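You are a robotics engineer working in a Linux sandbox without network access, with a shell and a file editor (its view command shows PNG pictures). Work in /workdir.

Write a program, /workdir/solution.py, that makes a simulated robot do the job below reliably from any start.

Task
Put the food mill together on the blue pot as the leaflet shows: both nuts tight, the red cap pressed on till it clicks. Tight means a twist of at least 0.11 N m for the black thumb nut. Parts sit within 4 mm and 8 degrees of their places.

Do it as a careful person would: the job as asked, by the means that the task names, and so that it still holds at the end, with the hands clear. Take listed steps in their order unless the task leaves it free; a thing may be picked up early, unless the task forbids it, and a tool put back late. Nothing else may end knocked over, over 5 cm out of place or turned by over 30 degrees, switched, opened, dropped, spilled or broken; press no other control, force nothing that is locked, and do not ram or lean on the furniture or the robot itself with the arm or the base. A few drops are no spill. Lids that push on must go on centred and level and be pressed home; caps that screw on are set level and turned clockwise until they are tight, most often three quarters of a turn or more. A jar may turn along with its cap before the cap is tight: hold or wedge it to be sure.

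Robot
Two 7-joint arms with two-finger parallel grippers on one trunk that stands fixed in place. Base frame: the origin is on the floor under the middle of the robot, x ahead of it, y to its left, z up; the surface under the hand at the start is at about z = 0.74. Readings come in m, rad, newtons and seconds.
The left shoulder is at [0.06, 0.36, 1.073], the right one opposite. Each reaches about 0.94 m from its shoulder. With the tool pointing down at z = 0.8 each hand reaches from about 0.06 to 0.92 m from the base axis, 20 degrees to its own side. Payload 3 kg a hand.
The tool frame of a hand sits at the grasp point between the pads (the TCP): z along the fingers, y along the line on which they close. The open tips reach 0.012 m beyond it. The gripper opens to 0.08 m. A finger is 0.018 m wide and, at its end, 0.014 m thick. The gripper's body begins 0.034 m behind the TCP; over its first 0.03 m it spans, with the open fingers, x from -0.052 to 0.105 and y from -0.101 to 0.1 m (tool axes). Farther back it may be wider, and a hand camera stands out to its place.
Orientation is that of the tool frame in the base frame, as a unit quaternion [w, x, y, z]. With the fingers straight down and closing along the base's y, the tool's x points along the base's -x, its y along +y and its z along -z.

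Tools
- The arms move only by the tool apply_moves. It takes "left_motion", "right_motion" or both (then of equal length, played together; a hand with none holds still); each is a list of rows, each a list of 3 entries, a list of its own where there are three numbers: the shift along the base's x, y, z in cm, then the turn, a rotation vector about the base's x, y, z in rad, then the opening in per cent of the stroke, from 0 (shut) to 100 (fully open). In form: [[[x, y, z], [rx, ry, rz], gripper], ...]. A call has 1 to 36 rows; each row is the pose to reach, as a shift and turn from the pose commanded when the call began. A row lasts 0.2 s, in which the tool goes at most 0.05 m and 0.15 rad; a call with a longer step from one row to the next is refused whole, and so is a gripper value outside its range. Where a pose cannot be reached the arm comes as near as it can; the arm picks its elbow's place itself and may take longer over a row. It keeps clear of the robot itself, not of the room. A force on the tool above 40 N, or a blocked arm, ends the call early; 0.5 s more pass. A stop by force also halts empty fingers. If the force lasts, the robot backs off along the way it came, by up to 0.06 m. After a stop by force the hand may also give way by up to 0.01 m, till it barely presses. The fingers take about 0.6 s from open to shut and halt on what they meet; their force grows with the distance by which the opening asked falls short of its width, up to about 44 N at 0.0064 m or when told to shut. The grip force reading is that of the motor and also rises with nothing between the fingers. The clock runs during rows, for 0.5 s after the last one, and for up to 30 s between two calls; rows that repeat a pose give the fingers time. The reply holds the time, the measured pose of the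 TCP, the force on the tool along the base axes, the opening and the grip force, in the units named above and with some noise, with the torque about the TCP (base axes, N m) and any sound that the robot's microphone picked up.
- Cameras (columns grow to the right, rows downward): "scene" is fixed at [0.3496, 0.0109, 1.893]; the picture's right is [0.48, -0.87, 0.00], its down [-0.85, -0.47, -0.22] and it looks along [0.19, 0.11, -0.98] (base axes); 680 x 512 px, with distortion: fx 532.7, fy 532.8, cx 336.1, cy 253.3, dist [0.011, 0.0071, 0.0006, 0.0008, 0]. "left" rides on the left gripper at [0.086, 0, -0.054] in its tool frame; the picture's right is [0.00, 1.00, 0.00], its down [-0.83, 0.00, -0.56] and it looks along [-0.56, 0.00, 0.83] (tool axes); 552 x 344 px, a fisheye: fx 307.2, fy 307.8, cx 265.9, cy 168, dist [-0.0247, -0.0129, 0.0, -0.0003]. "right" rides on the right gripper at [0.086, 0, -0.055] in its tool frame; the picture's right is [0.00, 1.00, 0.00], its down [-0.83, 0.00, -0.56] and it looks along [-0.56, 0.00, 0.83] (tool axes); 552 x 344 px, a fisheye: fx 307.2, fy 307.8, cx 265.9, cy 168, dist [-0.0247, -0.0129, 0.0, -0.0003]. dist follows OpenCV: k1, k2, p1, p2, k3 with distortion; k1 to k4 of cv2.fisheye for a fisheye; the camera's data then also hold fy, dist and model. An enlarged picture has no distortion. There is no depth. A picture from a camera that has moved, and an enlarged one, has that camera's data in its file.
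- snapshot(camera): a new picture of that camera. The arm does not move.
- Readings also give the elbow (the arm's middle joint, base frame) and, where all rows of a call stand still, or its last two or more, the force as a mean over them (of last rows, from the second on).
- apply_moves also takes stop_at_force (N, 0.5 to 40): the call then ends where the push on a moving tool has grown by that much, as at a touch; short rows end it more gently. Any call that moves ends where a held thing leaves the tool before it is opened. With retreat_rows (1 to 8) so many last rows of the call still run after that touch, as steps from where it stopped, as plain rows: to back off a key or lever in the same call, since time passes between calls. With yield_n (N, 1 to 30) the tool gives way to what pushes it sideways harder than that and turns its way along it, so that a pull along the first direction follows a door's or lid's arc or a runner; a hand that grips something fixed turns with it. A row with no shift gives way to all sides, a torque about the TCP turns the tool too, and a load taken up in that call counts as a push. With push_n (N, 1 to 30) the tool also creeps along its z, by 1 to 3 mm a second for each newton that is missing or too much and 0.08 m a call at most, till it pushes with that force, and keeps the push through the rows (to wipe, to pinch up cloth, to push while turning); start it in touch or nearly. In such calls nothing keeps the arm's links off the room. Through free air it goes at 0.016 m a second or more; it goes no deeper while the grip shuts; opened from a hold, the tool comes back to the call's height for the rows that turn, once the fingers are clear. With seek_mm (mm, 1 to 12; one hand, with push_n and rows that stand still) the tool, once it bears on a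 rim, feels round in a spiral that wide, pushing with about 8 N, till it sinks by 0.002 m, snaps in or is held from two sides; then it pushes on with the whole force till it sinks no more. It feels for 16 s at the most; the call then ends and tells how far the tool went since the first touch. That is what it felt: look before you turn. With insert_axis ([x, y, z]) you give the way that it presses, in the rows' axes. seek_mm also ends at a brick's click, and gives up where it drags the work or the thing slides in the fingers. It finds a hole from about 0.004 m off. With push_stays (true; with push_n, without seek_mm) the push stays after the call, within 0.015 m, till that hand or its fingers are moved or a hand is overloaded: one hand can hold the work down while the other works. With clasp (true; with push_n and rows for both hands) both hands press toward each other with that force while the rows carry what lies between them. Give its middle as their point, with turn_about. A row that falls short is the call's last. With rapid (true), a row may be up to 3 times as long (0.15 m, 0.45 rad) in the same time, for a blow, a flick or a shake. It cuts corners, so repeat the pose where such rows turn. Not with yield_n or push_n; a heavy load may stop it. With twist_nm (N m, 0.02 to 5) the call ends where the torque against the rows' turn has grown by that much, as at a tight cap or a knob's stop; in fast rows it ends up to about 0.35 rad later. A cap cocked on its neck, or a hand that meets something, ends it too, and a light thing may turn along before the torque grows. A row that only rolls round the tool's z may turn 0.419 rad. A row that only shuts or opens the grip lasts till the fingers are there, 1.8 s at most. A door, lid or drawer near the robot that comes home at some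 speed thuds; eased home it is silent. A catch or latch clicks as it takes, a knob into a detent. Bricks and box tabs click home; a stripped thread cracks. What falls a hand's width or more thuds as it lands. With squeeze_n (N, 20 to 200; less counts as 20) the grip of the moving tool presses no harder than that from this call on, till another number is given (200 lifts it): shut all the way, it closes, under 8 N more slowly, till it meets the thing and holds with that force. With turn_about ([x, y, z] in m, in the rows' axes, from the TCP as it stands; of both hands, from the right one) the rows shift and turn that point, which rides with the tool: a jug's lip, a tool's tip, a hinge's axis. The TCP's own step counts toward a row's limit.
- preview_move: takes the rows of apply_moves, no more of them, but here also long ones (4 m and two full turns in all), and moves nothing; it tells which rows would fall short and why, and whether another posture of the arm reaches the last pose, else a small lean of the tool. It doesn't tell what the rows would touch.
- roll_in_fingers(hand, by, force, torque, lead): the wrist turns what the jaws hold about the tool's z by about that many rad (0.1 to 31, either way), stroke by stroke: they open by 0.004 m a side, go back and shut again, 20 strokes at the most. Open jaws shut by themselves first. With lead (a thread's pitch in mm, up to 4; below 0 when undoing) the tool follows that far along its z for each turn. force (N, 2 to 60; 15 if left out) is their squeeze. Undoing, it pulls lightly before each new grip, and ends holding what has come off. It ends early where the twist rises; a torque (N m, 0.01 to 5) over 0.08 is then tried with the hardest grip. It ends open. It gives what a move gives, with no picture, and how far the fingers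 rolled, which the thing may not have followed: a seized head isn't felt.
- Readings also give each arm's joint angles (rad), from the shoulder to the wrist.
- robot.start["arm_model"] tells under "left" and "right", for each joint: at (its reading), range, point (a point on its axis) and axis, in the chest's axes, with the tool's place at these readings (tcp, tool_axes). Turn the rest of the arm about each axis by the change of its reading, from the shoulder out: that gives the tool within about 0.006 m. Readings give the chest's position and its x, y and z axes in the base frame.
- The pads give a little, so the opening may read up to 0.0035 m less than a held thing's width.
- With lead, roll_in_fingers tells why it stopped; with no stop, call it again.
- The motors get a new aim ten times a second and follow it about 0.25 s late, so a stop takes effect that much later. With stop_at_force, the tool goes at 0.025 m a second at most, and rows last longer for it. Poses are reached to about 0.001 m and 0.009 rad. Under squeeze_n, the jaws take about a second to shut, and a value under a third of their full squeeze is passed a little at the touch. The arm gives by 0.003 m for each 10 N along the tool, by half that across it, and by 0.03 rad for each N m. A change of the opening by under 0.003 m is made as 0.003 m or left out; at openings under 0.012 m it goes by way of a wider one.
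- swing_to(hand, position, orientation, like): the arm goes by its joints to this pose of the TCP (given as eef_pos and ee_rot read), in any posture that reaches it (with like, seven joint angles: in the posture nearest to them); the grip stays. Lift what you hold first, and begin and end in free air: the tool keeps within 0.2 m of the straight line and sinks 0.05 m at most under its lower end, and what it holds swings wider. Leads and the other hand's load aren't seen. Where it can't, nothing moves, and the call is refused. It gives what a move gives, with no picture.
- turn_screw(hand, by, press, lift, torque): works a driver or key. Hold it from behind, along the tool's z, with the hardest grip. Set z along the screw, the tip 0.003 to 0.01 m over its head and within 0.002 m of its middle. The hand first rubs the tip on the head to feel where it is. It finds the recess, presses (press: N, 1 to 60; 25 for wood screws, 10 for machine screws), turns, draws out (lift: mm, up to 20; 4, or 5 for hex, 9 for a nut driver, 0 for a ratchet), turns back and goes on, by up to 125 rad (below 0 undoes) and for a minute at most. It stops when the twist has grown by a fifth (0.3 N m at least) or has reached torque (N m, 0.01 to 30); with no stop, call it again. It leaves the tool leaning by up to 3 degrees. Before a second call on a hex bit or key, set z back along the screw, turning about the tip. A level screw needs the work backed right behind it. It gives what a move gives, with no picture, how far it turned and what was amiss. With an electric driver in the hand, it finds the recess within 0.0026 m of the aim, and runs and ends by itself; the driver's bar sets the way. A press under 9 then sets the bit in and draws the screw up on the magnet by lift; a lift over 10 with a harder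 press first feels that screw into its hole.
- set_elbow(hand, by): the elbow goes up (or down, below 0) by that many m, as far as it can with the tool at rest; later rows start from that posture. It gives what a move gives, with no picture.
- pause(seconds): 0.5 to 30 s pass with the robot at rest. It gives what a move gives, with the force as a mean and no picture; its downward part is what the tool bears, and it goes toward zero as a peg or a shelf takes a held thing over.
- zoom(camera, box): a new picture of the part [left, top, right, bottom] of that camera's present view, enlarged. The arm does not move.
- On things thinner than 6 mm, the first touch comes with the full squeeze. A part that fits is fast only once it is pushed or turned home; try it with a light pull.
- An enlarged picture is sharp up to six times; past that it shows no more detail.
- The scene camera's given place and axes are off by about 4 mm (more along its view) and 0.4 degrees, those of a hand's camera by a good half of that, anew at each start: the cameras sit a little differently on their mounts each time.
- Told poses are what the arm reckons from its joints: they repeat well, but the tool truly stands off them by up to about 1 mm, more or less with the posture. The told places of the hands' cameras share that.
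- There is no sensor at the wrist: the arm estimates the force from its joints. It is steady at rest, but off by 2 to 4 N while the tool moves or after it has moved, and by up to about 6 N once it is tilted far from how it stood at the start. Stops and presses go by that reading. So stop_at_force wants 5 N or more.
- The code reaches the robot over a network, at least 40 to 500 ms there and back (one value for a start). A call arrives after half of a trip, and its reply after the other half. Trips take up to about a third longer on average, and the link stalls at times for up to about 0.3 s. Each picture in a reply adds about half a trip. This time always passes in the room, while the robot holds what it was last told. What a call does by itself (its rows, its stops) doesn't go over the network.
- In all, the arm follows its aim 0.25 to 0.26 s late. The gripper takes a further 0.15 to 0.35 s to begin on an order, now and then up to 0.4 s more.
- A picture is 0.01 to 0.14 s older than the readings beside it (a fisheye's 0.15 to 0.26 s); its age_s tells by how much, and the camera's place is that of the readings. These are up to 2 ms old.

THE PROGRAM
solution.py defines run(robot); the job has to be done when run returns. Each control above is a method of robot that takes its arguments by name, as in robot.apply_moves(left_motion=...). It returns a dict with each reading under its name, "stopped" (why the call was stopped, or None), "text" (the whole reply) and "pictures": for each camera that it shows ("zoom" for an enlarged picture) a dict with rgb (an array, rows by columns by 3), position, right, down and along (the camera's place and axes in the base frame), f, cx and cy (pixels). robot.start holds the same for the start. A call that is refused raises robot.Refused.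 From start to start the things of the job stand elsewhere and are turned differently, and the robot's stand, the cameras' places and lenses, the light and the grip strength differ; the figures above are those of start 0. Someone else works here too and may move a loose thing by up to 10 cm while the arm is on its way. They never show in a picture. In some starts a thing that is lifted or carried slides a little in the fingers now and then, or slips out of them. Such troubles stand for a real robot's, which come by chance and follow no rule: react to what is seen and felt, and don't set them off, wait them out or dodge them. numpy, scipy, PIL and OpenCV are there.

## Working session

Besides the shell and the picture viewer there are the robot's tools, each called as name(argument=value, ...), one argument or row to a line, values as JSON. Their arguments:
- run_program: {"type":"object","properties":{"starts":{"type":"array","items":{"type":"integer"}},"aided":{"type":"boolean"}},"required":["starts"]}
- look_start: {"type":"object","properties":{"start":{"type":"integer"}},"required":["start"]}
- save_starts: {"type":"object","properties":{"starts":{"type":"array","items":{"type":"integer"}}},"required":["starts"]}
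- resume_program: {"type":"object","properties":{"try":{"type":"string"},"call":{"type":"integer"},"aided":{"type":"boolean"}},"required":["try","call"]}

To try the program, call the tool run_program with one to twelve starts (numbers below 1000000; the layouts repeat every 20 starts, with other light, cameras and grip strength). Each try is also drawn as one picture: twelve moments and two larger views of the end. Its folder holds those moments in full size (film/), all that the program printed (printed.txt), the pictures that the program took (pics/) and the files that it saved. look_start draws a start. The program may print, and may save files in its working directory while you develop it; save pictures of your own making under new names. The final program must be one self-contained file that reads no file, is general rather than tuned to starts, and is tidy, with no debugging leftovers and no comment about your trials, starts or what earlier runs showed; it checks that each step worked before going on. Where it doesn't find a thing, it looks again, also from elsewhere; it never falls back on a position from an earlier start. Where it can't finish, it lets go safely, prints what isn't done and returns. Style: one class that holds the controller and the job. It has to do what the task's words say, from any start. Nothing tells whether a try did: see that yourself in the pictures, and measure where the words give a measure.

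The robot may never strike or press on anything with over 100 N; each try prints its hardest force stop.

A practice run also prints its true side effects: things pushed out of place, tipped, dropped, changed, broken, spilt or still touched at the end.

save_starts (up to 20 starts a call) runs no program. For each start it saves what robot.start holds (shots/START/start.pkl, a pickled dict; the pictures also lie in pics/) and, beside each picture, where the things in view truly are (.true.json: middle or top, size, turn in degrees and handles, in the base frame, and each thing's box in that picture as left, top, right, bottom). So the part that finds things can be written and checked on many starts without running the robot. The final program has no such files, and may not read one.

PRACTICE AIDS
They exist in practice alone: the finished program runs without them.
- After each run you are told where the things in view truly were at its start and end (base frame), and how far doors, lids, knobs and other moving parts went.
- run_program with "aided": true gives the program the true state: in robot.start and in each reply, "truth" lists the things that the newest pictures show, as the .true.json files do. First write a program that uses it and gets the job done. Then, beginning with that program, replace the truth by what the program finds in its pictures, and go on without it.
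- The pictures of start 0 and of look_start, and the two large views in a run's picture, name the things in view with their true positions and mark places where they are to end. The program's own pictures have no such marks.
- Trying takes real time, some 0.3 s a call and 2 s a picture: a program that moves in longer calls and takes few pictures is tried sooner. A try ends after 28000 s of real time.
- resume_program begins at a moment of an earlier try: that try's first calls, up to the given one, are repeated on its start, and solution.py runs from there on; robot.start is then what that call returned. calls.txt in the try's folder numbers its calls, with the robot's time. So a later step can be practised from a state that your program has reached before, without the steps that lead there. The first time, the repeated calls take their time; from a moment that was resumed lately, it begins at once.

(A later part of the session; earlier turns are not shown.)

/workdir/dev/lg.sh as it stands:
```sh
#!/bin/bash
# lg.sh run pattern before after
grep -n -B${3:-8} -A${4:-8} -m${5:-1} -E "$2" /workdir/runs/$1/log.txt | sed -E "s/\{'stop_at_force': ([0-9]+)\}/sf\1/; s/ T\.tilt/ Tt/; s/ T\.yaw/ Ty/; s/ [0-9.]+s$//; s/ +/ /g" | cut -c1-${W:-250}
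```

run_program(
  starts=[160,161,162,163,165,167,169,170,172,174,177,178],
  aided=true,
)

```text
start 160: the program ran to its end; ended at 1401 s after 679 calls; force stops 0; side effects: fm cap on the floor; picture: runs/053_start160/film.png
truly, at the start (base frame, m): blue enamel pot middle [0.603, 0.143, 0.78], turned 178.0 degrees; mill hopper middle [0.636, 0.442, 0.788], turned 72.0 degrees; sieve disc middle [0.608, -0.299, 0.754], turned -3.0 degrees; mill paddle middle [0.61, 0.016, 0.786], turned -84.0 degrees; spacer sleeve middle [0.449, 0.217, 0.754], turned 34.0 degrees; cross bar middle [0.396, 0.274, 0.744], turned -88.0 degrees; mill crank middle [0.564, -0.165, 0.771], turned 103.0 degrees; black thumb nut middle [0.601, -0.408, 0.748], turned -14.0 degrees; black thumb nut middle [0.499, -0.093, 0.756], turned 73.0 degrees; red spindle cap middle [0.458, -0.013, 0.757], turned -59.0 degrees; hopper board middle [0.591, 0.406, 0.744], turned -89.0 degrees; paddle board middle [0.59, -0.142, 0.752], turned -89.0 degrees; food mill leaflet middle [0.961, 0.135, 0.873], turned -97.0 degrees
truly, at the end (base frame, m): blue enamel pot middle [0.603, 0.143, 0.78], turned 178.0 degrees; mill hopper middle [0.636, 0.442, 0.788], turned 72.0 degrees; sieve disc middle [0.608, -0.299, 0.754], turned -3.0 degrees; mill paddle middle [0.61, 0.016, 0.786], turned -84.0 degrees; spacer sleeve middle [0.449, 0.217, 0.754], turned 34.0 degrees; cross bar middle [0.396, 0.274, 0.744], turned -88.0 degrees; mill crank middle [0.565, -0.161, 0.771], turned -156.0 degrees; black thumb nut middle [0.455, -0.06, 0.756], turned -108.0 degrees; black thumb nut middle [0.429, -0.227, 0.748], turned 69.0 degrees; red spindle cap middle [0.278,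 -0.291, 0.009], turned 16.0 degrees
OK  crank [82] transfers 1 137 
OK  nut 1 [0, 0] transfers 0 105 
cap the cap is nowhere to be seen
cap the cap is nowhere to be seen
cap the cap is nowhere to be seen
BAD cap [180] transfers None 658 [([0.278, -0.291, 0.009], 180)]
toss sleeve the sleeve is no longer where it was
BAD nut 1 [180, 0] transfers 0 104 [([0.455, -0.06, 0.756], 180), ([0.429, -0.227, 0.748], 0)]
OK  crank [0] transfers 0 77 
end t=1400.6 calls=679 cpu=345 real=2284

start 161: the program ran to its end; ended at 1545 s after 658 calls; force stops 0; side effects: none; picture: runs/053_start161/film.png
truly, at the start (base frame, m): blue enamel pot middle [0.645, 0.172, 0.78], turned -67.0 degrees; mill hopper middle [0.656, 0.572, 0.788], turned -85.0 degrees; sieve disc middle [0.826, -0.161, 0.757], turned 3.0 degrees; mill paddle middle [0.719, -0.028, 0.791], turned -177.0 degrees; spacer sleeve middle [0.503, 0.295, 0.754], turned 95.0 degrees; cross bar middle [0.486, 0.47, 0.752], turned -74.0 degrees; mill crank middle [0.647, -0.137, 0.771], turned 23.0 degrees; black thumb nut middle [0.529, -0.181, 0.756], turned -57.0 degrees; black thumb nut middle [0.569, -0.136, 0.756], turned -87.0 degrees; red spindle cap middle [0.744, -0.222, 0.757], turned 110.0 degrees; paddle board middle [0.67, -0.116, 0.752], turned -88.0 degrees; food mill leaflet middle [0.93, 0.268, 0.873], turned -98.0 degrees; hopper board middle [0.612, 0.568, 0.744], turned -85.0 degrees
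truly, at the end (base frame, m): blue enamel pot middle [0.645, 0.172, 0.78], turned -67.0 degrees; mill hopper middle [0.656, 0.572, 0.788], turned -85.0 degrees; sieve disc middle [0.826, -0.162, 0.756], turned 3.0 degrees; mill paddle middle [0.727, -0.023, 0.79], turned -178.0 degrees; spacer sleeve middle [0.575, -0.039, 0.762], turned -68.0 degrees; cross bar middle [0.486, 0.47, 0.752], turned -74.0 degrees; mill crank middle [0.676, -0.191, 0.771], turned 107.0 degrees; black thumb nut middle [0.529, -0.181, 0.756], turned -57.0 degrees; black thumb nut middle [0.623, -0.138, 0.756], turned 154.0 degrees; red spindle cap middle [0.5, 0.218, 0.749], turned 76.0 degrees; hopper board middle [0.612, 0.568, 0.744], turned -85.0 degrees
OK  crank [15] transfers 0 95 
OK  nut 1 [0, 90] transfers 1 174 
OK  cap [87] transfers 2 218 
OK  sleeve [90] transfers 1 225 
OK  nut 1 [0, 90] transfers 2 212 
OK  crank [0] transfers 0 86 
OK  cap [90] transfers 1 144 
end t=1544.8 calls=658 cpu=319 real=2339

start 162: the program ran to its end; ended at 1332 s after 624 calls; force stops 1, the hardest at 56 N; side effects: none; picture: runs/053_start162/film.png
truly, at the start (base frame, m): blue enamel pot middle [0.562, 0.066, 0.78], turned 9.0 degrees; mill hopper middle [0.603, 0.318, 0.788], turned 90.0 degrees; sieve disc middle [0.668, -0.31, 0.757], turned 165.0 degrees; mill paddle middle [0.723, -0.007, 0.783], turned 81.0 degrees; spacer sleeve middle [0.432, 0.026, 0.754], turned 110.0 degrees; cross bar middle [0.445, 0.426, 0.752], turned 87.0 degrees; mill crank middle [0.543, -0.213, 0.771], turned -143.0 degrees; black thumb nut middle [0.537, -0.407, 0.748], turned -134.0 degrees; black thumb nut middle [0.436, -0.413, 0.748], turned 23.0 degrees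; red spindle cap middle [0.511, -0.319, 0.757], turned -103.0 degrees; paddle board middle [0.58, -0.225, 0.752], turned -90.0 degrees
truly, at the end (base frame, m): blue enamel pot middle [0.562, 0.066, 0.78], turned 9.0 degrees; mill hopper middle [0.603, 0.318, 0.788], turned 90.0 degrees; sieve disc middle [0.668, -0.31, 0.757], turned 165.0 degrees; mill paddle middle [0.723, -0.007, 0.783], turned 81.0 degrees; spacer sleeve middle [0.432, 0.026, 0.754], turned 110.0 degrees; cross bar middle [0.445, 0.426, 0.752], turned 87.0 degrees; mill crank middle [0.426, -0.242, 0.756], turned -8.0 degrees; black thumb nut middle [0.488, -0.158, 0.756], turned 40.0 degrees; red spindle cap middle [0.461, -0.044, 0.749], turned 100.0 degrees
crank the crank is nowhere to be seen
crank the crank is nowhere to be seen
crank the crank is nowhere to be seen
BAD crank [86] transfers None 430 [([0.486, -0.235, 0.787], 86)]
nut 2 no hand can take the nut 2
OK  nut 1 [0, 0] transfers 0 128 
toss cap stopped in row 3 (right hand): the force on the tool passed its limit at 56 N (the readings are from after the stop); the commanded pose is now the measured one
toss sleeve the sleeve is no longer where it was
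nut 1 the fingers missed the nut 1
BAD nut 1 [180] transfers 1 318 [([0.936, -0.167, 0.748], 0), ([0.488, -0.158, 0.756], 180)]
OK  cap [90] transfers 1 131 
end t=1331.5 calls=624 cpu=380 real=2241

start 163: the program ran to its end; ended at 939 s after 465 calls; force stops 0; side effects: fm nut0 on the floor; picture: runs/053_start163/film.png
truly, at the start (base frame, m): blue enamel pot middle [0.595, 0.044, 0.78], turned 170.0 degrees; mill hopper middle [0.571, 0.424, 0.788], turned 68.0 degrees; sieve disc middle [0.684, -0.339, 0.756], turned 116.0 degrees; mill paddle middle [0.465, -0.125, 0.791], turned 115.0 degrees; spacer sleeve middle [0.795, -0.176, 0.754], turned -50.0 degrees; cross bar middle [0.4, 0.299, 0.752], turned -81.0 degrees; mill crank middle [0.506, -0.241, 0.771], turned 153.0 degrees; black thumb nut middle [0.566, -0.312, 0.756], turned -35.0 degrees; black thumb nut middle [0.391, 0.036, 0.748], turned -154.0 degrees; red spindle cap middle [0.502, -0.317, 0.757], turned -102.0 degrees; paddle board middle [0.53, -0.225, 0.752], turned -90.0 degrees
truly, at the end (base frame, m): blue enamel pot middle [0.595, 0.044, 0.78], turned 170.0 degrees; mill hopper middle [0.571, 0.424, 0.788], turned 68.0 degrees; sieve disc middle [0.747, -0.402, 0.749], turned 127.0 degrees; mill paddle middle [0.469, -0.116, 0.79], turned 115.0 degrees; spacer sleeve middle [0.795, -0.176, 0.754], turned -50.0 degrees; cross bar middle [0.4, 0.299, 0.752], turned -81.0 degrees; mill crank middle [0.496, -0.264, 0.771], turned -57.0 degrees; black thumb nut middle [0.391, 0.036, 0.748], turned -154.0 degrees; red spindle cap middle [0.464, 0.121, 0.749], turned 116.0 degrees; hopper board middle [0.521, 0.381, 0.744], turned -85.0 degrees
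OK  crank [82] transfers 1 113 
nut 2 no hand can take the nut 2
nut 2 no hand can take the nut 2
nut 2 no hand can take the nut 2
BAD nut 1 [90, 0, 90, 90] transfers None 156 [([0.391, 0.036, 0.748], 0)]
OK  cap [88] transfers 1 117 
toss sleeve the sleeve is no longer where it was
crank the fingers missed the crank
OK  crank [86] transfers 1 148 
OK  cap [88] transfers 1 137 
end t=939.1 calls=465 cpu=224 real=1548

start 165: the program ran to its end; ended at 2154 s after 1053 calls; force stops 0; side effects: fm cap on the floor; picture: runs/053_start165/film.png
truly, at the start (base frame, m): blue enamel pot middle [0.673, 0.266, 0.78], turned -11.0 degrees; mill hopper middle [0.672, 0.522, 0.788], turned -95.0 degrees; sieve disc middle [0.743, -0.176, 0.757], turned -68.0 degrees; mill paddle middle [0.656, 0.082, 0.79], turned -133.0 degrees; spacer sleeve middle [0.532, 0.259, 0.754], turned 2.0 degrees; cross bar middle [0.546, 0.626, 0.752], turned -104.0 degrees; mill crank middle [0.635, -0.101, 0.771], turned 108.0 degrees; black thumb nut middle [0.458, 0.003, 0.748], turned 32.0 degrees; black thumb nut middle [0.548, 0.167, 0.748], turned -72.0 degrees; red spindle cap middle [0.788, 0.042, 0.757], turned -45.0 degrees; hopper board middle [0.628, 0.526, 0.744], turned -95.0 degrees; paddle board middle [0.661, -0.051, 0.752], turned -87.0 degrees
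truly, at the end (base frame, m): blue enamel pot middle [0.673, 0.266, 0.78], turned -11.0 degrees; mill hopper middle [0.672, 0.522, 0.788], turned -95.0 degrees; sieve disc middle [0.743, -0.176, 0.757], turned -68.0 degrees; mill paddle middle [0.656, 0.083, 0.79], turned -133.0 degrees; spacer sleeve middle [0.532, 0.259, 0.754], turned 2.0 degrees; cross bar middle [0.546, 0.626, 0.752], turned -104.0 degrees; mill crank middle [0.625, -0.072, 0.758], turned 146.0 degrees; black thumb nut middle [0.458, 0.003, 0.748], turned 32.0 degrees; black thumb nut middle [0.086, -0.133, 0.059], turned -171.0 degrees; red spindle cap middle [0.237, -0.107, 0.01], turned -13.0 degrees; hopper board middle [0.628, 0.526, 0.744], turned -95.0 degrees
toss crank the crank slipped out of the fingers
OK  nut 1 [0, 90] transfers 1 157 
cap the left arm fell short
cap the left arm fell short
cap the left arm fell short
BAD cap [87] transfers None 752 [([0.237, -0.107, 0.01], 87)]
toss sleeve the sleeve is no longer where it was
nut 2 no hand can take the nut 2
nut 2 no hand can take the nut 2
nut 2 no hand can take the nut 2
BAD nut 1 [0, 108] transfers None 300 [([0.458, 0.003, 0.748], 0), ([0.086, -0.133, 0.059], 108)]
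crank the crank is nowhere to be seen
crank the crank is nowhere to be seen
crank the crank is nowhere to be seen
BAD crank [150] transfers None 635 [([0.625, -0.072, 0.758], 150)]
end t=2154.1 calls=1053 cpu=587 real=3148

start 167: the program ran to its end; ended at 963 s after 387 calls; force stops 0; side effects: none; picture: runs/053_start167/film.png
truly, at the start (base frame, m): blue enamel pot middle [0.524, 0.163, 0.78], turned 64.0 degrees; mill hopper middle [0.525, 0.434, 0.788], turned 69.0 degrees; sieve disc middle [0.557, -0.228, 0.757], turned -144.0 degrees; mill paddle middle [0.351, -0.3, 0.782], turned 69.0 degrees; spacer sleeve middle [0.369, -0.194, 0.762], turned 149.0 degrees; cross bar middle [0.335, 0.246, 0.749], turned -85.0 degrees; mill crank middle [0.479, -0.117, 0.771], turned 155.0 degrees; black thumb nut middle [0.387, 0.098, 0.748], turned -86.0 degrees; black thumb nut middle [0.525, -0.007, 0.756], turned -63.0 degrees; red spindle cap middle [0.305, -0.083, 0.757], turned -132.0 degrees; food mill leaflet middle [0.856, 0.19, 0.873], turned -84.0 degrees; paddle board middle [0.453, -0.129, 0.752], turned -88.0 degrees; hopper board middle [0.468, 0.466, 0.744], turned -87.0 degrees
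truly, at the end (base frame, m): blue enamel pot middle [0.524, 0.163, 0.78], turned 64.0 degrees; mill hopper middle [0.525, 0.434, 0.788], turned 69.0 degrees; sieve disc middle [0.558, -0.228, 0.757], turned -144.0 degrees; mill paddle middle [0.351, -0.3, 0.782], turned 69.0 degrees; spacer sleeve middle [0.37, -0.194, 0.762], turned 149.0 degrees; cross bar middle [0.335, 0.246, 0.749], turned -85.0 degrees; mill crank middle [0.46, -0.08, 0.771], turned 58.0 degrees; black thumb nut middle [0.388, 0.079, 0.748], turned 130.0 degrees; black thumb nut middle [0.525, -0.007, 0.756], turned -63.0 degrees; red spindle cap middle [0.345, -0.102, 0.758], turned -25.0 degrees; paddle board middle [0.454, -0.128, 0.752], turned -88.0 degrees; hopper board middle [0.468, 0.466, 0.744], turned -87.0 degrees
OK  crank [0] transfers 0 95 
nut 1 the nut 1 slipped out of the fingers
BAD nut 1 [90, 0] transfers 1 429 [([0.388, 0.079, 0.748], 180), ([0.525, -0.007, 0.756], 0)]
cap the right arm fell short
cap the right arm fell short
cap the right arm fell short
BAD cap [88] transfers None 216 [([0.345, -0.102, 0.758], 88)]
toss sleeve the right arm fell short
toss crank the right arm fell short
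taking the hands away: the right arm fell short
end t=962.6 calls=387 cpu=249 real=1559

start 169: the program ran to its end; ended at 1547 s after 791 calls; force stops 0; side effects: fm crank is still touched; picture: runs/053_start169/film.png
truly, at the start (base frame, m): blue enamel pot middle [0.663, 0.233, 0.78], turned -69.0 degrees; mill hopper middle [0.642, 0.589, 0.788], turned -9.0 degrees; sieve disc middle [0.696, -0.198, 0.755], turned 99.0 degrees; mill paddle middle [0.77, 0.071, 0.789], turned -1.0 degrees; spacer sleeve middle [0.564, -0.136, 0.762], turned -108.0 degrees; cross bar middle [0.586, 0.4, 0.749], turned -171.0 degrees; mill crank middle [0.606, -0.025, 0.771], turned 69.0 degrees; black thumb nut middle [0.5, -0.04, 0.756], turned 41.0 degrees; black thumb nut middle [0.526, 0.171, 0.748], turned -66.0 degrees; red spindle cap middle [0.488, -0.102, 0.757], turned -36.0 degrees; paddle board middle [0.641, -0.041, 0.752], turned -96.0 degrees
truly, at the end (base frame, m): blue enamel pot middle [0.663, 0.233, 0.78], turned -69.0 degrees; mill hopper middle [0.642, 0.589, 0.788], turned -9.0 degrees; sieve disc middle [0.696, -0.198, 0.755], turned 99.0 degrees; mill paddle middle [0.77, 0.071, 0.789], turned -1.0 degrees; spacer sleeve middle [0.603, -0.106, 0.757], turned 0.0 degrees; cross bar middle [0.586, 0.4, 0.749], turned -171.0 degrees; mill crank middle [0.14, -0.102, 0.085], turned 45.0 degrees; black thumb nut middle [0.5, -0.04, 0.756], turned 41.0 degrees; black thumb nut middle [0.667, -0.027, 0.756], turned 55.0 degrees; red spindle cap middle [0.488, -0.102, 0.757], turned -36.0 degrees; hopper board middle [0.648, 0.552, 0.744], turned -86.0 degrees
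truly, parts that move: brown carton right bottom flap turns from 90 (shut) to 0 (open) degrees: -0 at the start, -0 to -0 on the way, -0 at the end; brown carton back bottom flap turns from 90 (shut) to 0 (open) degrees: 0 at the start, 0 to 0 on the way, 0 at the end
crank the crank is nowhere to be seen
crank the crank is nowhere to be seen
crank the crank is nowhere to be seen
BAD crank [92] transfers None 492 [([0.14, -0.102, 0.085], 92)]
nut 2 the nut 2 is no longer where it was
nut 2 the nut 2 is no longer where it was
nut 2 the nut 2 is no longer where it was
BAD nut 1 [0, 180] transfers None 285 [([0.5, -0.04, 0.756], 0), ([0.585, -0.078, 0.756], 180)]
toss cap the cap is nowhere to be seen
sleeve the sleeve is no longer where it was
sleeve the sleeve is no longer where it was
sleeve the sleeve is no longer where it was
BAD sleeve [90] transfers None 127 [([0.603, -0.106, 0.757], 90)]
toss cap the cap is nowhere to be seen
end t=1546.7 calls=791 cpu=423 real=2700

start 170: the program ran to its end; ended at 1156 s after 600 calls; force stops 0; side effects: none; picture: runs/053_start170/film.png
truly, at the start (base frame, m): blue enamel pot middle [0.602, 0.101, 0.78], turned -39.0 degrees; mill hopper middle [0.585, 0.418, 0.788], turned -94.0 degrees; sieve disc middle [0.6, -0.284, 0.757], turned 92.0 degrees; mill paddle middle [0.582, -0.062, 0.79], turned -93.0 degrees; spacer sleeve middle [0.459, 0.082, 0.754], turned 77.0 degrees; cross bar middle [0.419, 0.393, 0.752], turned 84.0 degrees; mill crank middle [0.505, -0.214, 0.771], turned -90.0 degrees; black thumb nut middle [0.434, 0.019, 0.748], turned 160.0 degrees; black thumb nut middle [0.406, 0.11, 0.748], turned 87.0 degrees; red spindle cap middle [0.463, -0.293, 0.757], turned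 148.0 degrees; paddle board middle [0.53, -0.175, 0.752], turned -90.0 degrees; hopper board middle [0.54, 0.421, 0.744], turned -94.0 degrees; food mill leaflet middle [0.893, 0.119, 0.873], turned -98.0 degrees
truly, at the end (base frame, m): blue enamel pot middle [0.602, 0.101, 0.78], turned -39.0 degrees; mill hopper middle [0.585, 0.418, 0.788], turned -94.0 degrees; sieve disc middle [0.6, -0.284, 0.757], turned 92.0 degrees; mill paddle middle [0.582, -0.063, 0.79], turned -93.0 degrees; spacer sleeve middle [0.459, 0.082, 0.754], turned 77.0 degrees; cross bar middle [0.419, 0.393, 0.752], turned 84.0 degrees; mill crank middle [0.481, -0.146, 0.76], turned -96.0 degrees; black thumb nut middle [0.434, 0.019, 0.748], turned 160.0 degrees; black thumb nut middle [0.441, -0.138, 0.756], turned -96.0 degrees; red spindle cap middle [0.463, 0.178, 0.749], turned -97.0 degrees; hopper board middle [0.54, 0.421, 0.744], turned -94.0 degrees
crank the crank is nowhere to be seen
crank the crank is nowhere to be seen
crank the crank is nowhere to be seen
BAD crank [86] transfers None 687 [([0.469, -0.2, 0.787], 86)]
OK  nut 1 [0, 90] transfers 1 144 
cap the left arm fell short
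cap the left arm fell short
cap the left arm fell short
BAD cap [87] transfers None 131 [([0.463, 0.178, 0.749], 0)]
toss sleeve the left arm fell short
toss nut 1 the left arm fell short
taking the hands away: the left arm fell short
end t=1156.4 calls=600 cpu=300 real=2015

start 172: the program ran to its end; ended at 1664 s after 878 calls; force stops 0; side effects: fm crank on the floor; fm cap on the floor; picture: runs/053_start172/film.png
truly, at the start (base frame, m): blue enamel pot middle [0.575, 0.253, 0.78], turned 17.0 degrees; mill hopper middle [0.632, 0.483, 0.788], turned -3.0 degrees; sieve disc middle [0.459, -0.105, 0.757], turned 155.0 degrees; mill paddle middle [0.685, 0.094, 0.784], turned 86.0 degrees; spacer sleeve middle [0.776, -0.183, 0.754], turned -178.0 degrees; cross bar middle [0.487, 0.644, 0.752], turned -103.0 degrees; mill crank middle [0.565, -0.028, 0.771], turned -115.0 degrees; black thumb nut middle [0.433, 0.148, 0.748], turned -50.0 degrees; black thumb nut middle [0.733, 0.158, 0.748], turned -16.0 degrees; red spindle cap middle [0.446, -0.292, 0.749], turned 155.0 degrees; paddle board middle [0.58, -0.075, 0.752], turned -90.0 degrees
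truly, at the end (base frame, m): blue enamel pot middle [0.575, 0.253, 0.78], turned 17.0 degrees; mill hopper middle [0.632, 0.483, 0.788], turned -3.0 degrees; sieve disc middle [0.459, -0.105, 0.757], turned 155.0 degrees; mill paddle middle [0.685, 0.094, 0.784], turned 86.0 degrees; spacer sleeve middle [0.776, -0.183, 0.754], turned -178.0 degrees; cross bar middle [0.487, 0.644, 0.752], turned -103.0 degrees; mill crank middle [0.177, -0.245, 0.012], turned 160.0 degrees; black thumb nut middle [0.788, 0.316, 0.752], turned -140.0 degrees; black thumb nut middle [0.558, 0.002, 0.756], turned 178.0 degrees; red spindle cap middle [0.463, -0.79, 0.01], turned 67.0 degrees; hopper board middle [0.584, 0.528, 0.744], turned -101.0 degrees
OK  crank [82] transfers 1 121 
OK  nut 1 [0, 90] transfers 1 164 
cap the cap is nowhere to be seen
cap the cap is nowhere to be seen
cap the cap is nowhere to be seen
BAD cap [90] transfers None 556 [([0.463, -0.79, 0.01], 90)]
toss sleeve the sleeve is no longer where it was
nut 2 no hand can take the nut 2
nut 2 no hand can take the nut 2
nut 2 no hand can take the nut 2
BAD nut 1 [90, 0] transfers None 143 [([0.788, 0.316, 0.752], 90), ([0.558, 0.002, 0.756], 0)]
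crank the crank is nowhere to be seen
crank the crank is nowhere to be seen
crank the crank is nowhere to be seen
BAD crank [82] transfers None 393 [([0.177, -0.245, 0.012], 82)]
end t=1664.5 calls=878 cpu=423 real=2629

start 174: the program ran to its end; ended at 1235 s after 617 calls; force stops 0; side effects: fm nut0 on the floor; fm cap on the floor; picture: runs/053_start174/film.png
truly, at the start (base frame, m): blue enamel pot middle [0.584, 0.187, 0.78], turned 166.0 degrees; mill hopper middle [0.575, 0.472, 0.788], turned 33.0 degrees; sieve disc middle [0.673, -0.085, 0.757], turned -120.0 degrees; mill paddle middle [0.354, -0.172, 0.787], turned 30.0 degrees; spacer sleeve middle [0.811, -0.04, 0.754], turned -35.0 degrees; cross bar middle [0.381, 0.493, 0.751], turned -76.0 degrees; mill crank middle [0.484, -0.091, 0.771], turned -70.0 degrees; black thumb nut middle [0.452, 0.3, 0.748], turned 119.0 degrees; black thumb nut middle [0.358, 0.132, 0.748], turned 24.0 degrees; red spindle cap middle [0.456, -0.191, 0.757], turned 93.0 degrees; paddle board middle [0.53, -0.075, 0.752], turned -90.0 degrees; hopper board middle [0.536, 0.507, 0.744], turned -89.0 degrees
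truly, at the end (base frame, m): blue enamel pot middle [0.584, 0.187, 0.78], turned 166.0 degrees; mill hopper middle [0.575, 0.472, 0.788], turned 33.0 degrees; sieve disc middle [0.673, -0.085, 0.757], turned -120.0 degrees; mill paddle middle [0.354, -0.172, 0.787], turned 30.0 degrees; spacer sleeve middle [0.811, -0.04, 0.754], turned -35.0 degrees; cross bar middle [0.381, 0.493, 0.751], turned -76.0 degrees; mill crank middle [0.435, -0.042, 0.771], turned 112.0 degrees; black thumb nut middle [0.358, 0.132, 0.748], turned 24.0 degrees; hopper board middle [0.536, 0.507, 0.744], turned -89.0 degrees
OK  crank [0] transfers 0 86 
nut 2 no hand can take the nut 2
nut 2 no hand can take the nut 2
nut 2 no hand can take the nut 2
BAD nut 1 [90, 0] transfers None 149 [([0.358, 0.132, 0.748], 0)]
cap the cap is nowhere to be seen
cap the cap is nowhere to be seen
cap the cap is nowhere to be seen
BAD cap [0] transfers None 664 []
toss sleeve the sleeve is no longer where it was
OK  crank [0] transfers 0 81 
end t=1234.5 calls=617 cpu=318 real=2115

start 177: the program ran to its end; ended at 1939 s after 863 calls; force stops 0; side effects: fm nut1 on the floor; picture: runs/053_start177/film.png
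truly, at the start (base frame, m): blue enamel pot middle [0.663, 0.104, 0.78], turned -107.0 degrees; mill hopper middle [0.666, 0.42, 0.788], turned -82.0 degrees; sieve disc middle [0.759, -0.317, 0.756], turned 102.0 degrees; mill paddle middle [0.665, -0.103, 0.791], turned 25.0 degrees; spacer sleeve middle [0.532, -0.284, 0.762], turned 100.0 degrees; cross bar middle [0.502, 0.438, 0.752], turned -90.0 degrees; mill crank middle [0.586, -0.218, 0.771], turned -76.0 degrees; black thumb nut middle [0.516, 0.169, 0.748], turned 16.0 degrees; black thumb nut middle [0.519, 0.114, 0.748], turned 134.0 degrees; red spindle cap middle [0.602, -0.301, 0.757], turned -179.0 degrees; paddle board middle [0.63, -0.175, 0.752], turned -90.0 degrees; hopper board middle [0.61, 0.408, 0.744], turned -95.0 degrees
truly, at the end (base frame, m): blue enamel pot middle [0.663, 0.104, 0.78], turned -107.0 degrees; mill hopper middle [0.666, 0.42, 0.788], turned -82.0 degrees; sieve disc middle [0.759, -0.322, 0.756], turned 101.0 degrees; mill paddle middle [0.659, -0.114, 0.79], turned 25.0 degrees; spacer sleeve middle [0.532, -0.286, 0.762], turned 100.0 degrees; cross bar middle [0.502, 0.438, 0.752], turned -90.0 degrees; mill crank middle [0.44, -0.196, 0.763], turned 61.0 degrees; black thumb nut middle [0.539, -0.163, 0.756], turned 119.0 degrees; red spindle cap middle [0.483, 0.0, 0.749], turned -32.0 degrees
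truly, parts that move: brown carton back bottom flap turns from 90 (shut) to 0 (open) degrees: 0 at the start, 0 to 0 on the way, 0 at the end; brown carton right bottom flap turns from 90 (shut) to 0 (open) degrees: -0 at the start, -0 to -0 on the way, -0 at the end; brown carton front bottom flap turns from 90 (shut) to 0 (open) degrees: 0 at the start, 0 to 0 on the way, 0 at the end; brown carton left bottom flap turns from 90 (shut) to 0 (open) degrees: 0 at the start, 0 to 0 on the way, 0 at the end
OK  crank [0] transfers 0 75 
OK  nut 1 [90, 0] transfers 1 158 
OK  cap [87] transfers 1 127 
toss sleeve the sleeve is no longer where it was
nut 2 the nut 2 is nowhere to be seen
nut 2 the nut 2 is nowhere to be seen
nut 2 the nut 2 is nowhere to be seen
BAD nut 1 [0, 90, 90, 90] transfers None 1037 [([0.539, -0.163, 0.756], 0)]
OK  crank [0] transfers 0 72 
OK  cap [85] transfers 1 131 
end t=1939.5 calls=863 cpu=634 real=3000

start 178: the program ran to its end; ended at 2117 s after 975 calls; force stops 0; side effects: fm crank on the floor; fm nut0 on the floor; picture: runs/053_start178/film.png
truly, at the start (base frame, m): blue enamel pot middle [0.69, 0.081, 0.78], turned -16.0 degrees; mill hopper middle [0.675, 0.365, 0.788], turned -90.0 degrees; sieve disc middle [0.743, -0.308, 0.757], turned -173.0 degrees; mill paddle middle [0.766, -0.176, 0.791], turned -114.0 degrees; spacer sleeve middle [0.459, -0.295, 0.754], turned -111.0 degrees; cross bar middle [0.505, 0.284, 0.752], turned -116.0 degrees; mill crank middle [0.579, -0.28, 0.771], turned 89.0 degrees; black thumb nut middle [0.555, -0.049, 0.748], turned 149.0 degrees; black thumb nut middle [0.508, 0.028, 0.748], turned -13.0 degrees; red spindle cap middle [0.59, -0.418, 0.749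], turned 19.0 degrees; paddle board middle [0.63, -0.225, 0.752], turned -90.0 degrees; food mill leaflet middle [0.969, 0.109, 0.873], turned -85.0 degrees; hopper board middle [0.63, 0.365, 0.744], turned -90.0 degrees
truly, at the end (base frame, m): blue enamel pot middle [0.69, 0.081, 0.78], turned -16.0 degrees; mill hopper middle [0.675, 0.365, 0.788], turned -90.0 degrees; sieve disc middle [0.743, -0.308, 0.757], turned -173.0 degrees; mill paddle middle [0.765, -0.166, 0.79], turned -115.0 degrees; spacer sleeve middle [0.482, 0.014, 0.749], turned -106.0 degrees; cross bar middle [0.505, 0.284, 0.752], turned -116.0 degrees; mill crank middle [-0.212, -0.33, 0.012], turned -73.0 degrees; black thumb nut middle [0.248, -0.194, 0.008], turned -27.0 degrees; black thumb nut middle [0.508, 0.032, 0.748], turned -18.0 degrees; red spindle cap middle [0.561, -0.179, 0.757], turned -147.0 degrees
crank the crank is nowhere to be seen
crank the crank is nowhere to be seen
crank the crank is nowhere to be seen
BAD crank [82] transfers None 400 [([-0.212, -0.33, 0.012], 82)]
nut 2 the nut 2 is nowhere to be seen
nut 2 the nut 2 is nowhere to be seen
nut 2 the nut 2 is nowhere to be seen
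BAD nut 1 [180, 0] transfers None 1106 [([0.248, -0.194, 0.008], 180), ([0.508, 0.028, 0.748], 0)]
OK  cap [90] transfers 1 112 
sleeve no hand can take the sleeve
sleeve no hand can take the sleeve
sleeve no hand can take the sleeve
BAD sleeve [90] transfers None 103 [([0.482, 0.014, 0.749], 90)]
OK  cap [87] transfers 1 111 
end t=2117.1 calls=975 cpu=695 real=3154
```

```bash
cd /workdir; for s in 160 163 177; do dev/lg.sh 053_start$s "TOSS sleeve" 4 0; done; dev/lg.sh 053_start169 "sleeve is no longer" 5 0;  dev/lg.sh 053_start169 "nut 2 is no longer" 8 0
```

```text
377- fit326 #538 sleeve q=0.91 at [448.1 216.5 740.4] moved [0.1 0.5 0.4] tilt 0.2 yaw 0.0 err [-0.8 -0.5 0.4] Tt 0 Ty 34.0
378- fit327 #538 sleeve q=0.85 at [447.7 216.4 740.5] moved [-0.3 0.4 -0.5] tilt 1.0 yaw 0.0 err [-1.1 -0.5 0.5] Tt 0 Ty 34.0
379-pick #538 t=1114.2 cpu=280 sleeve right
380- fit328 #542 sleeve q=0.96 at [449. 217. 739.9] moved [ 0.8 0.5 -0.6] tilt 0.2 yaw 0.0 err [-0. -0.1 -0.1] Tt 0 Ty 34.0
381:TOSS sleeve the sleeve is no longer where it was
207- fit157 #284 sleeve q=0.98 at [ 795. -176.4 739.5] moved [ 1. 1.6 -0.5] tilt 0.1 yaw -0.0 err [ 0. -0.5 -0.5] Tt 0 Ty -50.0
208- fit158 #284 sleeve q=0.98 at [ 795. -176.4 739.5] moved [ 1. 1.6 -1.5] tilt 0.1 yaw -0.0 err [ 0. -0.5 -0.5] Tt 0 Ty -50.0
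209-pick #284 t=562.1 cpu=149 sleeve right
210- fit159 #287 sleeve q=0.97 at [ 794.5 -176.7 739.9] moved [-0.5 -0.2 0.4] tilt 0.1 yaw -0.0 err [-0.5 -0.7 -0.1] Tt 0 Ty -50.0
211:TOSS sleeve the sleeve is no longer where it was
169- fit125 #283 sleeve q=0.99 at [ 530.8 -286.6 748.3] moved [ 0.8 -0.6 0.3] tilt 0.1 yaw 0.0 err [-1.2 -0.6 0.3] Tt 0 Ty 100.0
170- fit126 #283 sleeve q=0.97 at [ 530.8 -286.6 748.4] moved [ 0.8 -0.6 7.4] tilt 0.2 yaw 0.0 err [-1.2 -0.6 0.4] Tt 0 Ty 100.0
171-pick #283 t=558.7 cpu=139 sleeve right
172- fit127 #285 sleeve q=0.99 at [ 531. -285.9 748.6] moved [0.2 0.8 0.3] tilt 0.4 yaw 0.0 err [-1. 0. 0.6] Tt 0 Ty 100.0
173:TOSS sleeve the sleeve is no longer where it was
449- fit384 #655 sleeve q=0.29 at [599.6 -90.6 763.2] moved [11.5 5.5 8.2] tilt 113.9 yaw -78.1 err [0.5 3.2 0.5] Tt 90 Ty 0.0
450-plan_transfer #655 t=1264.3 cpu=361 sleeve
451- -> right pitch/yaw at pick [24.4 0.1 -0. ] 90 goal (array([580. , 40. , 744.7]), 28)
452-pick #655 t=1264.3 cpu=362 sleeve right
453- fit385 #657 sleeve q=0.92 at [602.8 -91.3 757.1] moved [-0.7 -0. 0.1] tilt 89.9 yaw -89.8 err [-0.1 0.7 0.1] Tt 90 Ty 0.0
454:!! sleeve the sleeve is no longer where it was
224- fit187 #455 nut q=0.47 at [ 328.6 -212.4 750.7] moved [10.5 3.6 0.8] tilt 73.4 yaw 177.7 err [-179. -173. -3.] Tt 0 Ty 41.0
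225- fit188 #455 nut q=0.40 at [ 322.6 -206.5 747.2] moved [ 6.3 5.2 -2.6] tilt 52.9 yaw -127.1 err [-180. -172.3 -3.9] Tt 0 Ty 41.0
226- fit189 #455 nut q=0.49 at [ 324. -206.2 744.9] moved [12. 3.7 -5. ] tilt 47.3 yaw -93.2 err [-179.1 -171.3 -5.7] Tt 0 Ty 41.0
227- fit190 #455 nut q=0.38 at [ 316.8 -213.4 750.2] moved [ 9.2 -1.8 0.3] tilt 56.6 yaw -41.6 err [-176.7 -174.9 -1.4] Tt 0 Ty 41.0
228-plan_transfer #455 t=832.1 cpu=246 nut 2
229- -> right pitch/yaw at pick [-0.1 43. 0. ] 0 goal (array([ 460., -200., 740.]), 0)
230-pick #455 t=832.1 cpu=248 nut 2 right
231- fit191 #457 nut q=0.13 at [ 313.1 -205.9 750.8] moved [ 0.7 4.1 -1.7] tilt 66.8 yaw 13.7 err [-179.6 -165.3 -2. ] Tt 0 Ty 41.0
232:!! nut 2 the nut 2 is no longer where it was
```

```bash
cd /workdir; for s in 165 167 170; do echo == $s; dev/lg.sh 053_start$s "fell short" 9 7; done
```

```text
== 165
220- fit186 #269 cap q=0.36 at [ 326.7 -266.6 760. ] moved [-0.9 13.8 5. ] tilt 65.7 yaw 23.1 err [ 97.6 -157.2 753.7] Tt 87 Ty -13.0
221- fit187 #269 cap q=0.42 at [ 335.1 -281. 758.6] moved [1.1 2. 3.6] tilt 92.1 yaw 87.9 err [ 98.4 -165. 748.3] Tt 87 Ty -13.0
222- fit188 #269 cap q=0.35 at [ 342.9 -265. 750.8] moved [ 2.5 15.3 -4.2] tilt 114.1 yaw 169.2 err [ 98. -155.7 737.1] Tt 87 Ty -13.0
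223- fit189 #269 cap q=0.51 at [ 340. -265.5 757.6] moved [-3. 8.5 2.6] tilt 114.9 yaw 177.0 err [ 94.8 -158.1 743.8] Tt 87 Ty -13.0
224- fit190 #269 cap q=0.28 at [ 339.8 -261.2 749.7] moved [-0.6 6.4 -5.3] tilt 108.1 yaw -165.4 err [ 94.7 -157. 736.9] Tt 87 Ty -13.0
225- fit191 #269 cap q=0.56 at [ 339. -271.7 748.6] moved [ 5. -6.7 -6.4] tilt 83.2 yaw -90.1 err [ 102. -173.6 739.6] Tt 87 Ty -13.0
226- fit192 #269 cap q=0.36 at [ 328.9 -262. 747.3] moved [ 1.2 5.7 -7.7] tilt 65.3 yaw -22.6 err [ 99.7 -157.2 741. ] Tt 87 Ty -13.0
227- #271 t=565.8 r [ 360.7 -630.1 1060.5] w 0.0799 F [-2.5, 0.0, 0.1] M [-0.05, -0.23, -0.05] {'hand': 'right', 'position': [0.36, -0.63, 1.06], 'orientation': [0.0, 0.0, 1.0, 0.0], 'like': [-0.73, -0.5, 0.0, 2.5, 0.0, 1.15, -0.73]} 
228- #275 t=575.0 l [ 333.5 -273.7 870. ] w 0.0799 F [0.3, 1.3, 0.4] M [-0.18, -0.18, 0.08] left hand out of reach, approached as far as the arm can: row 3 (row 3: the arm would meet the other arm; short by 0.035 m and 0.0 rad)
229:!! cap the left arm fell short
230- #277 t=585.2 l [ 360.5 629.9 1060.6] w 0.0799 F [1.1, 0.0, 0.6] M [-0.13, 0.09, 0.2] {'hand': 'left', 'position': [0.36, 0.63, 1.06], 'orientation': [0.0, 0.0, 1.0, 0.0], 'like': [-0.73, -0.5, 0.0, 2.5, 0.0, 1.15, -0.73]} 
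231- fit193 #282 cap q=0.05 at [788.3 46.4 743.4] moved [-0.1 3.9 -4.8] tilt 0.2 yaw 0.0 err [551.3 153.4 742.4] Tt 87 Ty -13.0
232- fit194 #282 cap q=0.05 at [791.9 46.8 737.5] moved [ 3.5 4.3 -8.5] tilt 7.0 yaw -0.0 err [555.9 154.3 736.4] Tt 87 Ty -13.0
233- fit195 #282 cap q=0.07 at [785.8 49.5 746.6] moved [ 6.5 7. -8.4] tilt 64.5 yaw -2.1 err [557. 156.1 740.5] Tt 87 Ty -13.0
234- fit196 #282 cap q=0.12 at [789.9 35.5 751. ] moved [ 7.9 -0.6 -4. ] tilt 115.5 yaw 71.7 err [556.1 150. 737.2] Tt 87 Ty -13.0
235- fit197 #282 cap q=0.11 at [797.6 42.6 742.5] moved [ 9.2 9.1 -12.5] tilt 67.8 yaw 107.0 err [557.6 157.4 735.9] Tt 87 Ty -13.0
236- fit198 #282 cap q=0.11 at [797.8 41.5 742.4] moved [ 3.1 5.4 -12.6] tilt 65.0 yaw 118.9 err [557.5 155.9 736.2] Tt 87 Ty -13.0
== 167
246- -> right pitch/yaw at pick [-36.8 -20.3 0. ] 119 goal (array([ 340. , -100. , 755.4]), 116)
247-pick #367 t=889.5 cpu=248 cap right
248- fit188 #369 cap q=0.97 at [339.7 -95.6 766. ] moved [-0.3 -0.2 0. ] tilt 177.3 yaw 53.6 err [ 0.1 -0.4 0. ] Tt 180 Ty 25.0
249- #371 t=930.0 r [336.7 -88.7 764.3] w 0.0356 F [1.4, -1.6, -1.0] M [0.03, 0.24, 0.02] sf8 STOP stopped in row 11 (right hand): the force on the tool changed by as much as was 
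250-set_down #373 t=933.7 cpu=249
251- #375 t=944.8 r [343.5 -96.3 781.3] w 0.0192 F [-1.2, 0.3, -0.2] M [-0.07, -0.11, -0.07] sf9 
252- #376 t=948.3 r [343.4 -96.3 769.6] w 0.0192 F [-0.3, -1.9, 0.7] M [0.07, -0.03, 0.03] sf6 STOP stopped in row 13 (right hand): the force on the tool changed by as much as was 
253-release #376 t=948.3 cpu=249
254- #379 t=954.5 r [ 426.3 -270.5 926.9] w 0.0554 F [-1.9, 0.9, -1.2] M [-0.11, -0.16, -0.17] right hand out of reach, approached as far as the arm can: row 8 (row 8: joint 6, 7 at its end (1 is at the shoulder); short by 0.044 m and 0.087 rad)
255:!! cap the right arm fell short
256- #380 t=956.4 r [ 395. -211.9 907.9] w 0.0801 F [-0.3, 1.2, 0.2] M [-0.21, 0.06, 0.01] right hand out of reach, approached as far as the arm can: row 2 (row 2: joint 6, 7 at its end (1 is at the shoulder); short by 0.01 m and 0.017 rad)
257-!! cap the right arm fell short
258- #381 t=957.7 r [ 393.9 -223. 910.7] w 0.0801 F [-0.6, -0.7, 1.4] M [-0.01, 0.08, -0.09] right hand out of reach, approached as far as the arm can: row 1 (row 1: joint 6, 7 at its end (1 is at the shoulder); short by 0.034 m and 0.052 rad)
259-!! cap the right arm fell short
260-RESULT False cap [([0.669, -0.309, 0.75], 88)] None [([0.345, -0.102, 0.758], 88)]
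261- #385 t=960.4 r [ 388.1 -216.9 904.2] w 0.0801 F [1.3, 0.6, -0.6] M [-0.09, 0.15, -0.04] right hand out of reach, approached as far as the arm can: row 1 (row 1: joint 6, 7 at its end (1 is at the shoulder); short by 0.018 m and 0.07 rad)
262-TOSS sleeve the right arm fell short
== 170
274- -> left pitch/yaw at pick [-23.8 -38.2 0. ] -212 goal (array([460. , 180. , 743.4]), 20)
275-pick #577 t=1095.9 cpu=299 cap left
276- fit223 #581 cap q=0.74 at [ 432.7 -215.9 757.4] moved [ 0. -0.5 0.2] tilt 87.1 yaw 148.1 err [ 0. -0.2 -0.1] Tt 87 Ty 60.0
277- #583 t=1121.6 l [ 420.9 -208.7 762.7] w 0.0351 F [-0.8, 2.2, 3.3] M [-0.18, 0.32, 0.23] sf8 STOP stopped in row 11 (left hand): the force on the tool changed by as much as was a
278-set_down #585 t=1124.8 cpu=299
279- #588 t=1140.5 l [460.9 179.5 778.6] w 0.0186 F [0.2, 0.3, 1.9] M [0.13, 0.1, 0.17] sf9 
280- #589 t=1146.0 l [460.5 179.9 757.9] w 0.0186 F [-0.9, 0.8, 1.5] M [-0.16, 0.14, 0.23] sf6 STOP stopped in row 24 (left hand): the force on the tool changed by as much as was a
281-release #589 t=1146.0 cpu=300
282- #592 t=1151.2 l [416.4 339. 933.1] w 0.0556 F [-0.7, 0.8, 0.2] M [-0.1, 0.03, 0.0] left hand out of reach, approached as far as the arm can: row 6 (row 6: joint 6, 7 at its end (1 is at the shoulder); short by 0.012 m and 0.017 rad)
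283:!! cap the left arm fell short
284- #593 t=1152.0 l [413.9 348.2 934.8] w 0.0556 F [-0.7, 1.3, 1.0] M [-0.07, -0.08, 0.02] left hand out of reach, approached as far as the arm can: row 1 (row 1: joint 6, 7 at its end (1 is at the shoulder); short by 0.031 m and 0.052 rad)
285-!! cap the left arm fell short
286- #594 t=1152.8 l [412.7 353.7 936. ] w 0.0556 F [0.0, 1.0, 0.7] M [-0.08, 0.01, 0.03] left hand out of reach, approached as far as the arm can: row 1 (row 1: joint 6, 7 at its end (1 is at the shoulder); short by 0.04 m and 0.052 rad)
287-!! cap the left arm fell short
288-RESULT False cap [([0.425, -0.211, 0.758], 87)] None [([0.463, 0.178, 0.749], 0)]
289- #598 t=1154.6 l [418.4 333.5 928.9] w 0.0797 F [-0.6, 2.2, 0.5] M [-0.26, 0.04, 0.09] left hand out of reach, approached as far as the arm can: row 1 (row 1: joint 6, 7 at its end (1 is at the shoulder); short by 0.022 m and 0.035 rad)
290-TOSS sleeve the left arm fell short
```

```bash
cd /workdir; grep -n -E "^DROP|^RESULT|^!!|q=(0\.[6-9]|0\.5[7-9]|1\.)|^survey|^    \{" runs/053_start169/log.txt | awk -F: '$1>150 && $1<235' | sed -E "s/'(pot|leaflet|hopper|bar|disc|paddle|bush)': \[[^]]*\],? ?//g" | cut -c1-210; for s in 160 162 167; do echo == $s; n=$(grep -n "RESULT False nut" runs/053_start$s/log.txt | head -1 | cut -d: -f1); head -$n runs/053_start$s/log.txt | tail -90 | grep -E "^DROP|^RESULT|^!!|q=(0\.[6-9]|0\.5[7-9]|1\.)|^survey|^pick|^release" | tail -14 | cut -c1-190; done
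```

```text
151:  fit116 #411 nut q=0.58 at [584.3 -77.3 743.7] moved [ 0.3  0.7 -3.3] tilt 0.8 yaw -4.4 err [-0.6  0.7 -4.3] T.tilt 180 T.yaw 56.0 0.5s
152:  fit117 #411 nut q=0.66 at [584.8 -77.1 764.3] moved [0.8 0.9 1.3] tilt 177.6 yaw 67.9 err [-0.4  0.7  0.3] T.tilt 180 T.yaw 56.0 0.5s
207:survey #419 t=768.3 cpu=225 0.03
208:    {'crank': [478.0, -104.0, 754.0], 'cap': [726.0, 16.0, 744.0], 'nut 1': [582.0, -78.0, 744.0], 'nut 2': [312.0, -216.0, 744.0], 'sleeve': [564.0, -136.0, 748.0]} 165
212:  fit175 #455 nut q=0.64 at [ 312.4 -210.   752.5] moved [ 8.4  6.  -2.5] tilt 64.0 yaw 10.4 err [-180.4 -170.     0. ] T.tilt 0 T.yaw 41.0 0.5s
220:  fit183 #455 nut q=0.62 at [ 308.  -208.1  761.6] moved [ 2.1  7.9 11.8] tilt 64.0 yaw -14.8 err [-184.8 -168.1    9.1] T.tilt 0 T.yaw 41.0 0.5s
232:!! nut 2 the nut 2 is no longer where it was
== 160
  fit329 #547 nut q=0.80 at [ 600.9 -407.6  740.1] moved [ 0.9 -3.6 -3.9] tilt 0.7 yaw 15.6 err [0.  0.4 0.1] T.tilt 0 T.yaw -14.0 0.4s
  fit330 #547 nut q=0.79 at [ 601.1 -407.5  740.1] moved [ 1.1 -3.5 -6.9] tilt 0.4 yaw -14.5 err [0.1 0.4 0.1] T.tilt 0 T.yaw -14.0 0.4s
  fit331 #547 nut q=0.61 at [ 600.8 -407.8  760.5] moved [ 0.8 -3.8 -2.5] tilt 177.4 yaw 59.2 err [0.1 0.4 4.5] T.tilt 0 T.yaw -14.0 0.4s
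pick #547 t=1144.7 cpu=284 nut 1 right
  fit332 #549 nut q=0.91 at [ 601.2 -407.3  743.8] moved [0.3 0.3 3.7] tilt 0.2 yaw 15.6 err [0.2 0.7 3.8] T.tilt 0 T.yaw -14.0 0.1s
DROP nut 1 [([0.455, -0.06, 0.756], 180), ([0.429, -0.227, 0.748], 0)]
survey #570 t=1203.0 cpu=304 0.03
  fit371 #606 nut q=0.76 at [455.6 -60.5 743.5] moved [ 1.6  1.5 -0.5] tilt 1.4 yaw 11.8 err [ 0.4 -0.5 -4.5] T.tilt 180 T.yaw -108.0 0.5s
  fit372 #606 nut q=0.71 at [455.7 -60.5 743.4] moved [ 1.7  1.5 -3.6] tilt 1.5 yaw 11.8 err [ 0.4 -0.4 -4.6] T.tilt 180 T.yaw -108.0 0.4s
  fit373 #606 nut q=0.77 at [455.5 -60.3 764.2] moved [1.5 1.7 1.2] tilt 178.9 yaw 47.6 err [ 0.4 -0.4  0.2] T.tilt 180 T.yaw -108.0 0.5s
  fit374 #610 nut q=0.89 at [ 429.  -227.2  740.7] moved [-1.  -3.2 -3.3] tilt 0.8 yaw 8.9 err [ 0.1 -0.2  0.7] T.tilt 0 T.yaw 69.0 0.4s
  fit375 #610 nut q=0.88 at [ 429.1 -227.3  740.6] moved [-0.9 -3.3 -6.4] tilt 0.5 yaw 9.0 err [ 0.2 -0.2  0.6] T.tilt 0 T.yaw 69.0 0.4s
  fit376 #610 nut q=0.59 at [ 429.1 -227.3  756.8] moved [-0.9 -3.3 -6.2] tilt 178.0 yaw 25.1 err [ 0.3 -0.2  0.8] T.tilt 0 T.yaw 69.0 0.5s
RESULT False nut 1 [([0.455, -0.06, 0.756], 180), ([0.429, -0.227, 0.748], 0)] 0 [([0.455, -0.06, 0.756], 180), ([0.429, -0.227, 0.748], 0)]
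== 162
pick #467 t=922.7 cpu=275 nut 1 right
  fit212 #469 nut q=0.66 at [ 411.7 -118.2  758. ] moved [0.2 0.1 2.4] tilt 179.5 yaw 108.9 err [-0.4 -0.3  2. ] T.tilt 180 T.yaw -28.0 0.1s
!! nut 1 the fingers missed the nut 1
  fit213 #479 nut q=0.76 at [ 411.9 -117.8  755. ] moved [ 0.2  0.4 -3.1] tilt 178.8 yaw 39.4 err [-0.2  0.1 -1. ] T.tilt 180 T.yaw -28.0 0.4s
  fit215 #479 nut q=0.72 at [ 411.9 -117.8  754.9] moved [ 0.3  0.4 -8.1] tilt 178.3 yaw 36.3 err [-0.3  0.1 -1.1] T.tilt 180 T.yaw -28.0 0.4s
pick #479 t=974.2 cpu=300 nut 1 left
  fit216 #483 nut q=0.71 at [ 413.8 -116.3  759. ] moved [1.9 1.6 4. ] tilt 180.0 yaw -119.5 err [1.8 1.7 3. ] T.tilt 180 T.yaw -28.0 0.1s
release #490 t=1033.7 cpu=301
survey #501 t=1067.7 cpu=322 0.03
  fit255 #538 nut q=0.71 at [ 487.2 -158.4  742. ] moved [-0.8 -0.4 -2. ] tilt 0.7 yaw 10.4 err [-0.7 -0.3 -6. ] T.tilt 180 T.yaw 40.0 0.4s
  fit256 #538 nut q=0.70 at [ 487.1 -158.3  742.1] moved [-0.9 -0.3 -4.9] tilt 1.1 yaw 10.6 err [-0.8 -0.3 -5.9] T.tilt 180 T.yaw 40.0 0.4s
  fit257 #538 nut q=0.70 at [ 487.2 -158.4  763.1] moved [-0.8 -0.4  0.1] tilt 178.3 yaw 0.4 err [-1.  -0.4 -0.9] T.tilt 180 T.yaw 40.0 0.4s
RESULT False nut 1 [([0.412, -0.118, 0.748], 180)] 1 [([0.936, -0.167, 0.748], 0), ([0.488, -0.158, 0.756], 180)]
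== 167
survey #190 t=439.0 cpu=117 0.03
  fit107 #227 nut q=0.68 at [ 412.1 -191.2  743.4] moved [ 0.1 -3.2 -0.6] tilt 1.0 yaw -3.3 err [-0.  -0.2 -4.6] T.tilt 180 T.yaw 27.0 0.4s
  fit108 #227 nut q=0.67 at [ 411.7 -191.2  743.5] moved [-0.3 -3.2 -3.5] tilt 1.2 yaw -3.5 err [-0.1 -0.2 -4.5] T.tilt 180 T.yaw 27.0 0.4s
  fit109 #227 nut q=0.78 at [ 412.2 -191.1  764.1] moved [ 0.2 -3.1  1.1] tilt 178.4 yaw 47.4 err [-0.  -0.2  0.1] T.tilt 180 T.yaw 27.0 0.5s
pick #227 t=525.3 cpu=150 nut 1 right
  fit110 #229 nut q=0.69 at [ 412.4 -190.9  767.1] moved [0.2 0.3 3. ] tilt 179.7 yaw -129.3 err [0.4 0.1 3.1] T.tilt 180 T.yaw 27.0 0.1s
release #236 t=576.5 cpu=150
survey #246 t=606.6 cpu=173 0.03
  fit149 #282 nut q=0.80 at [523.7  -7.8 748.1] moved [-0.3 -1.8  4.1] tilt 1.1 yaw -2.4 err [-1.2 -0.8  0.1] T.tilt 0 T.yaw -63.0 0.4s
  fit150 #282 nut q=0.76 at [523.6  -7.8 748.2] moved [-0.4 -1.8  1.2] tilt 1.2 yaw -2.5 err [-1.2 -0.8  0.2] T.tilt 0 T.yaw -63.0 0.4s
RESULT False nut 1 [([0.424, -0.202, 0.76], 90), ([0.525, -0.007, 0.756], 0)] 1 [([0.388, 0.079, 0.748], 180), ([0.525, -0.007, 0.756], 0)]
```

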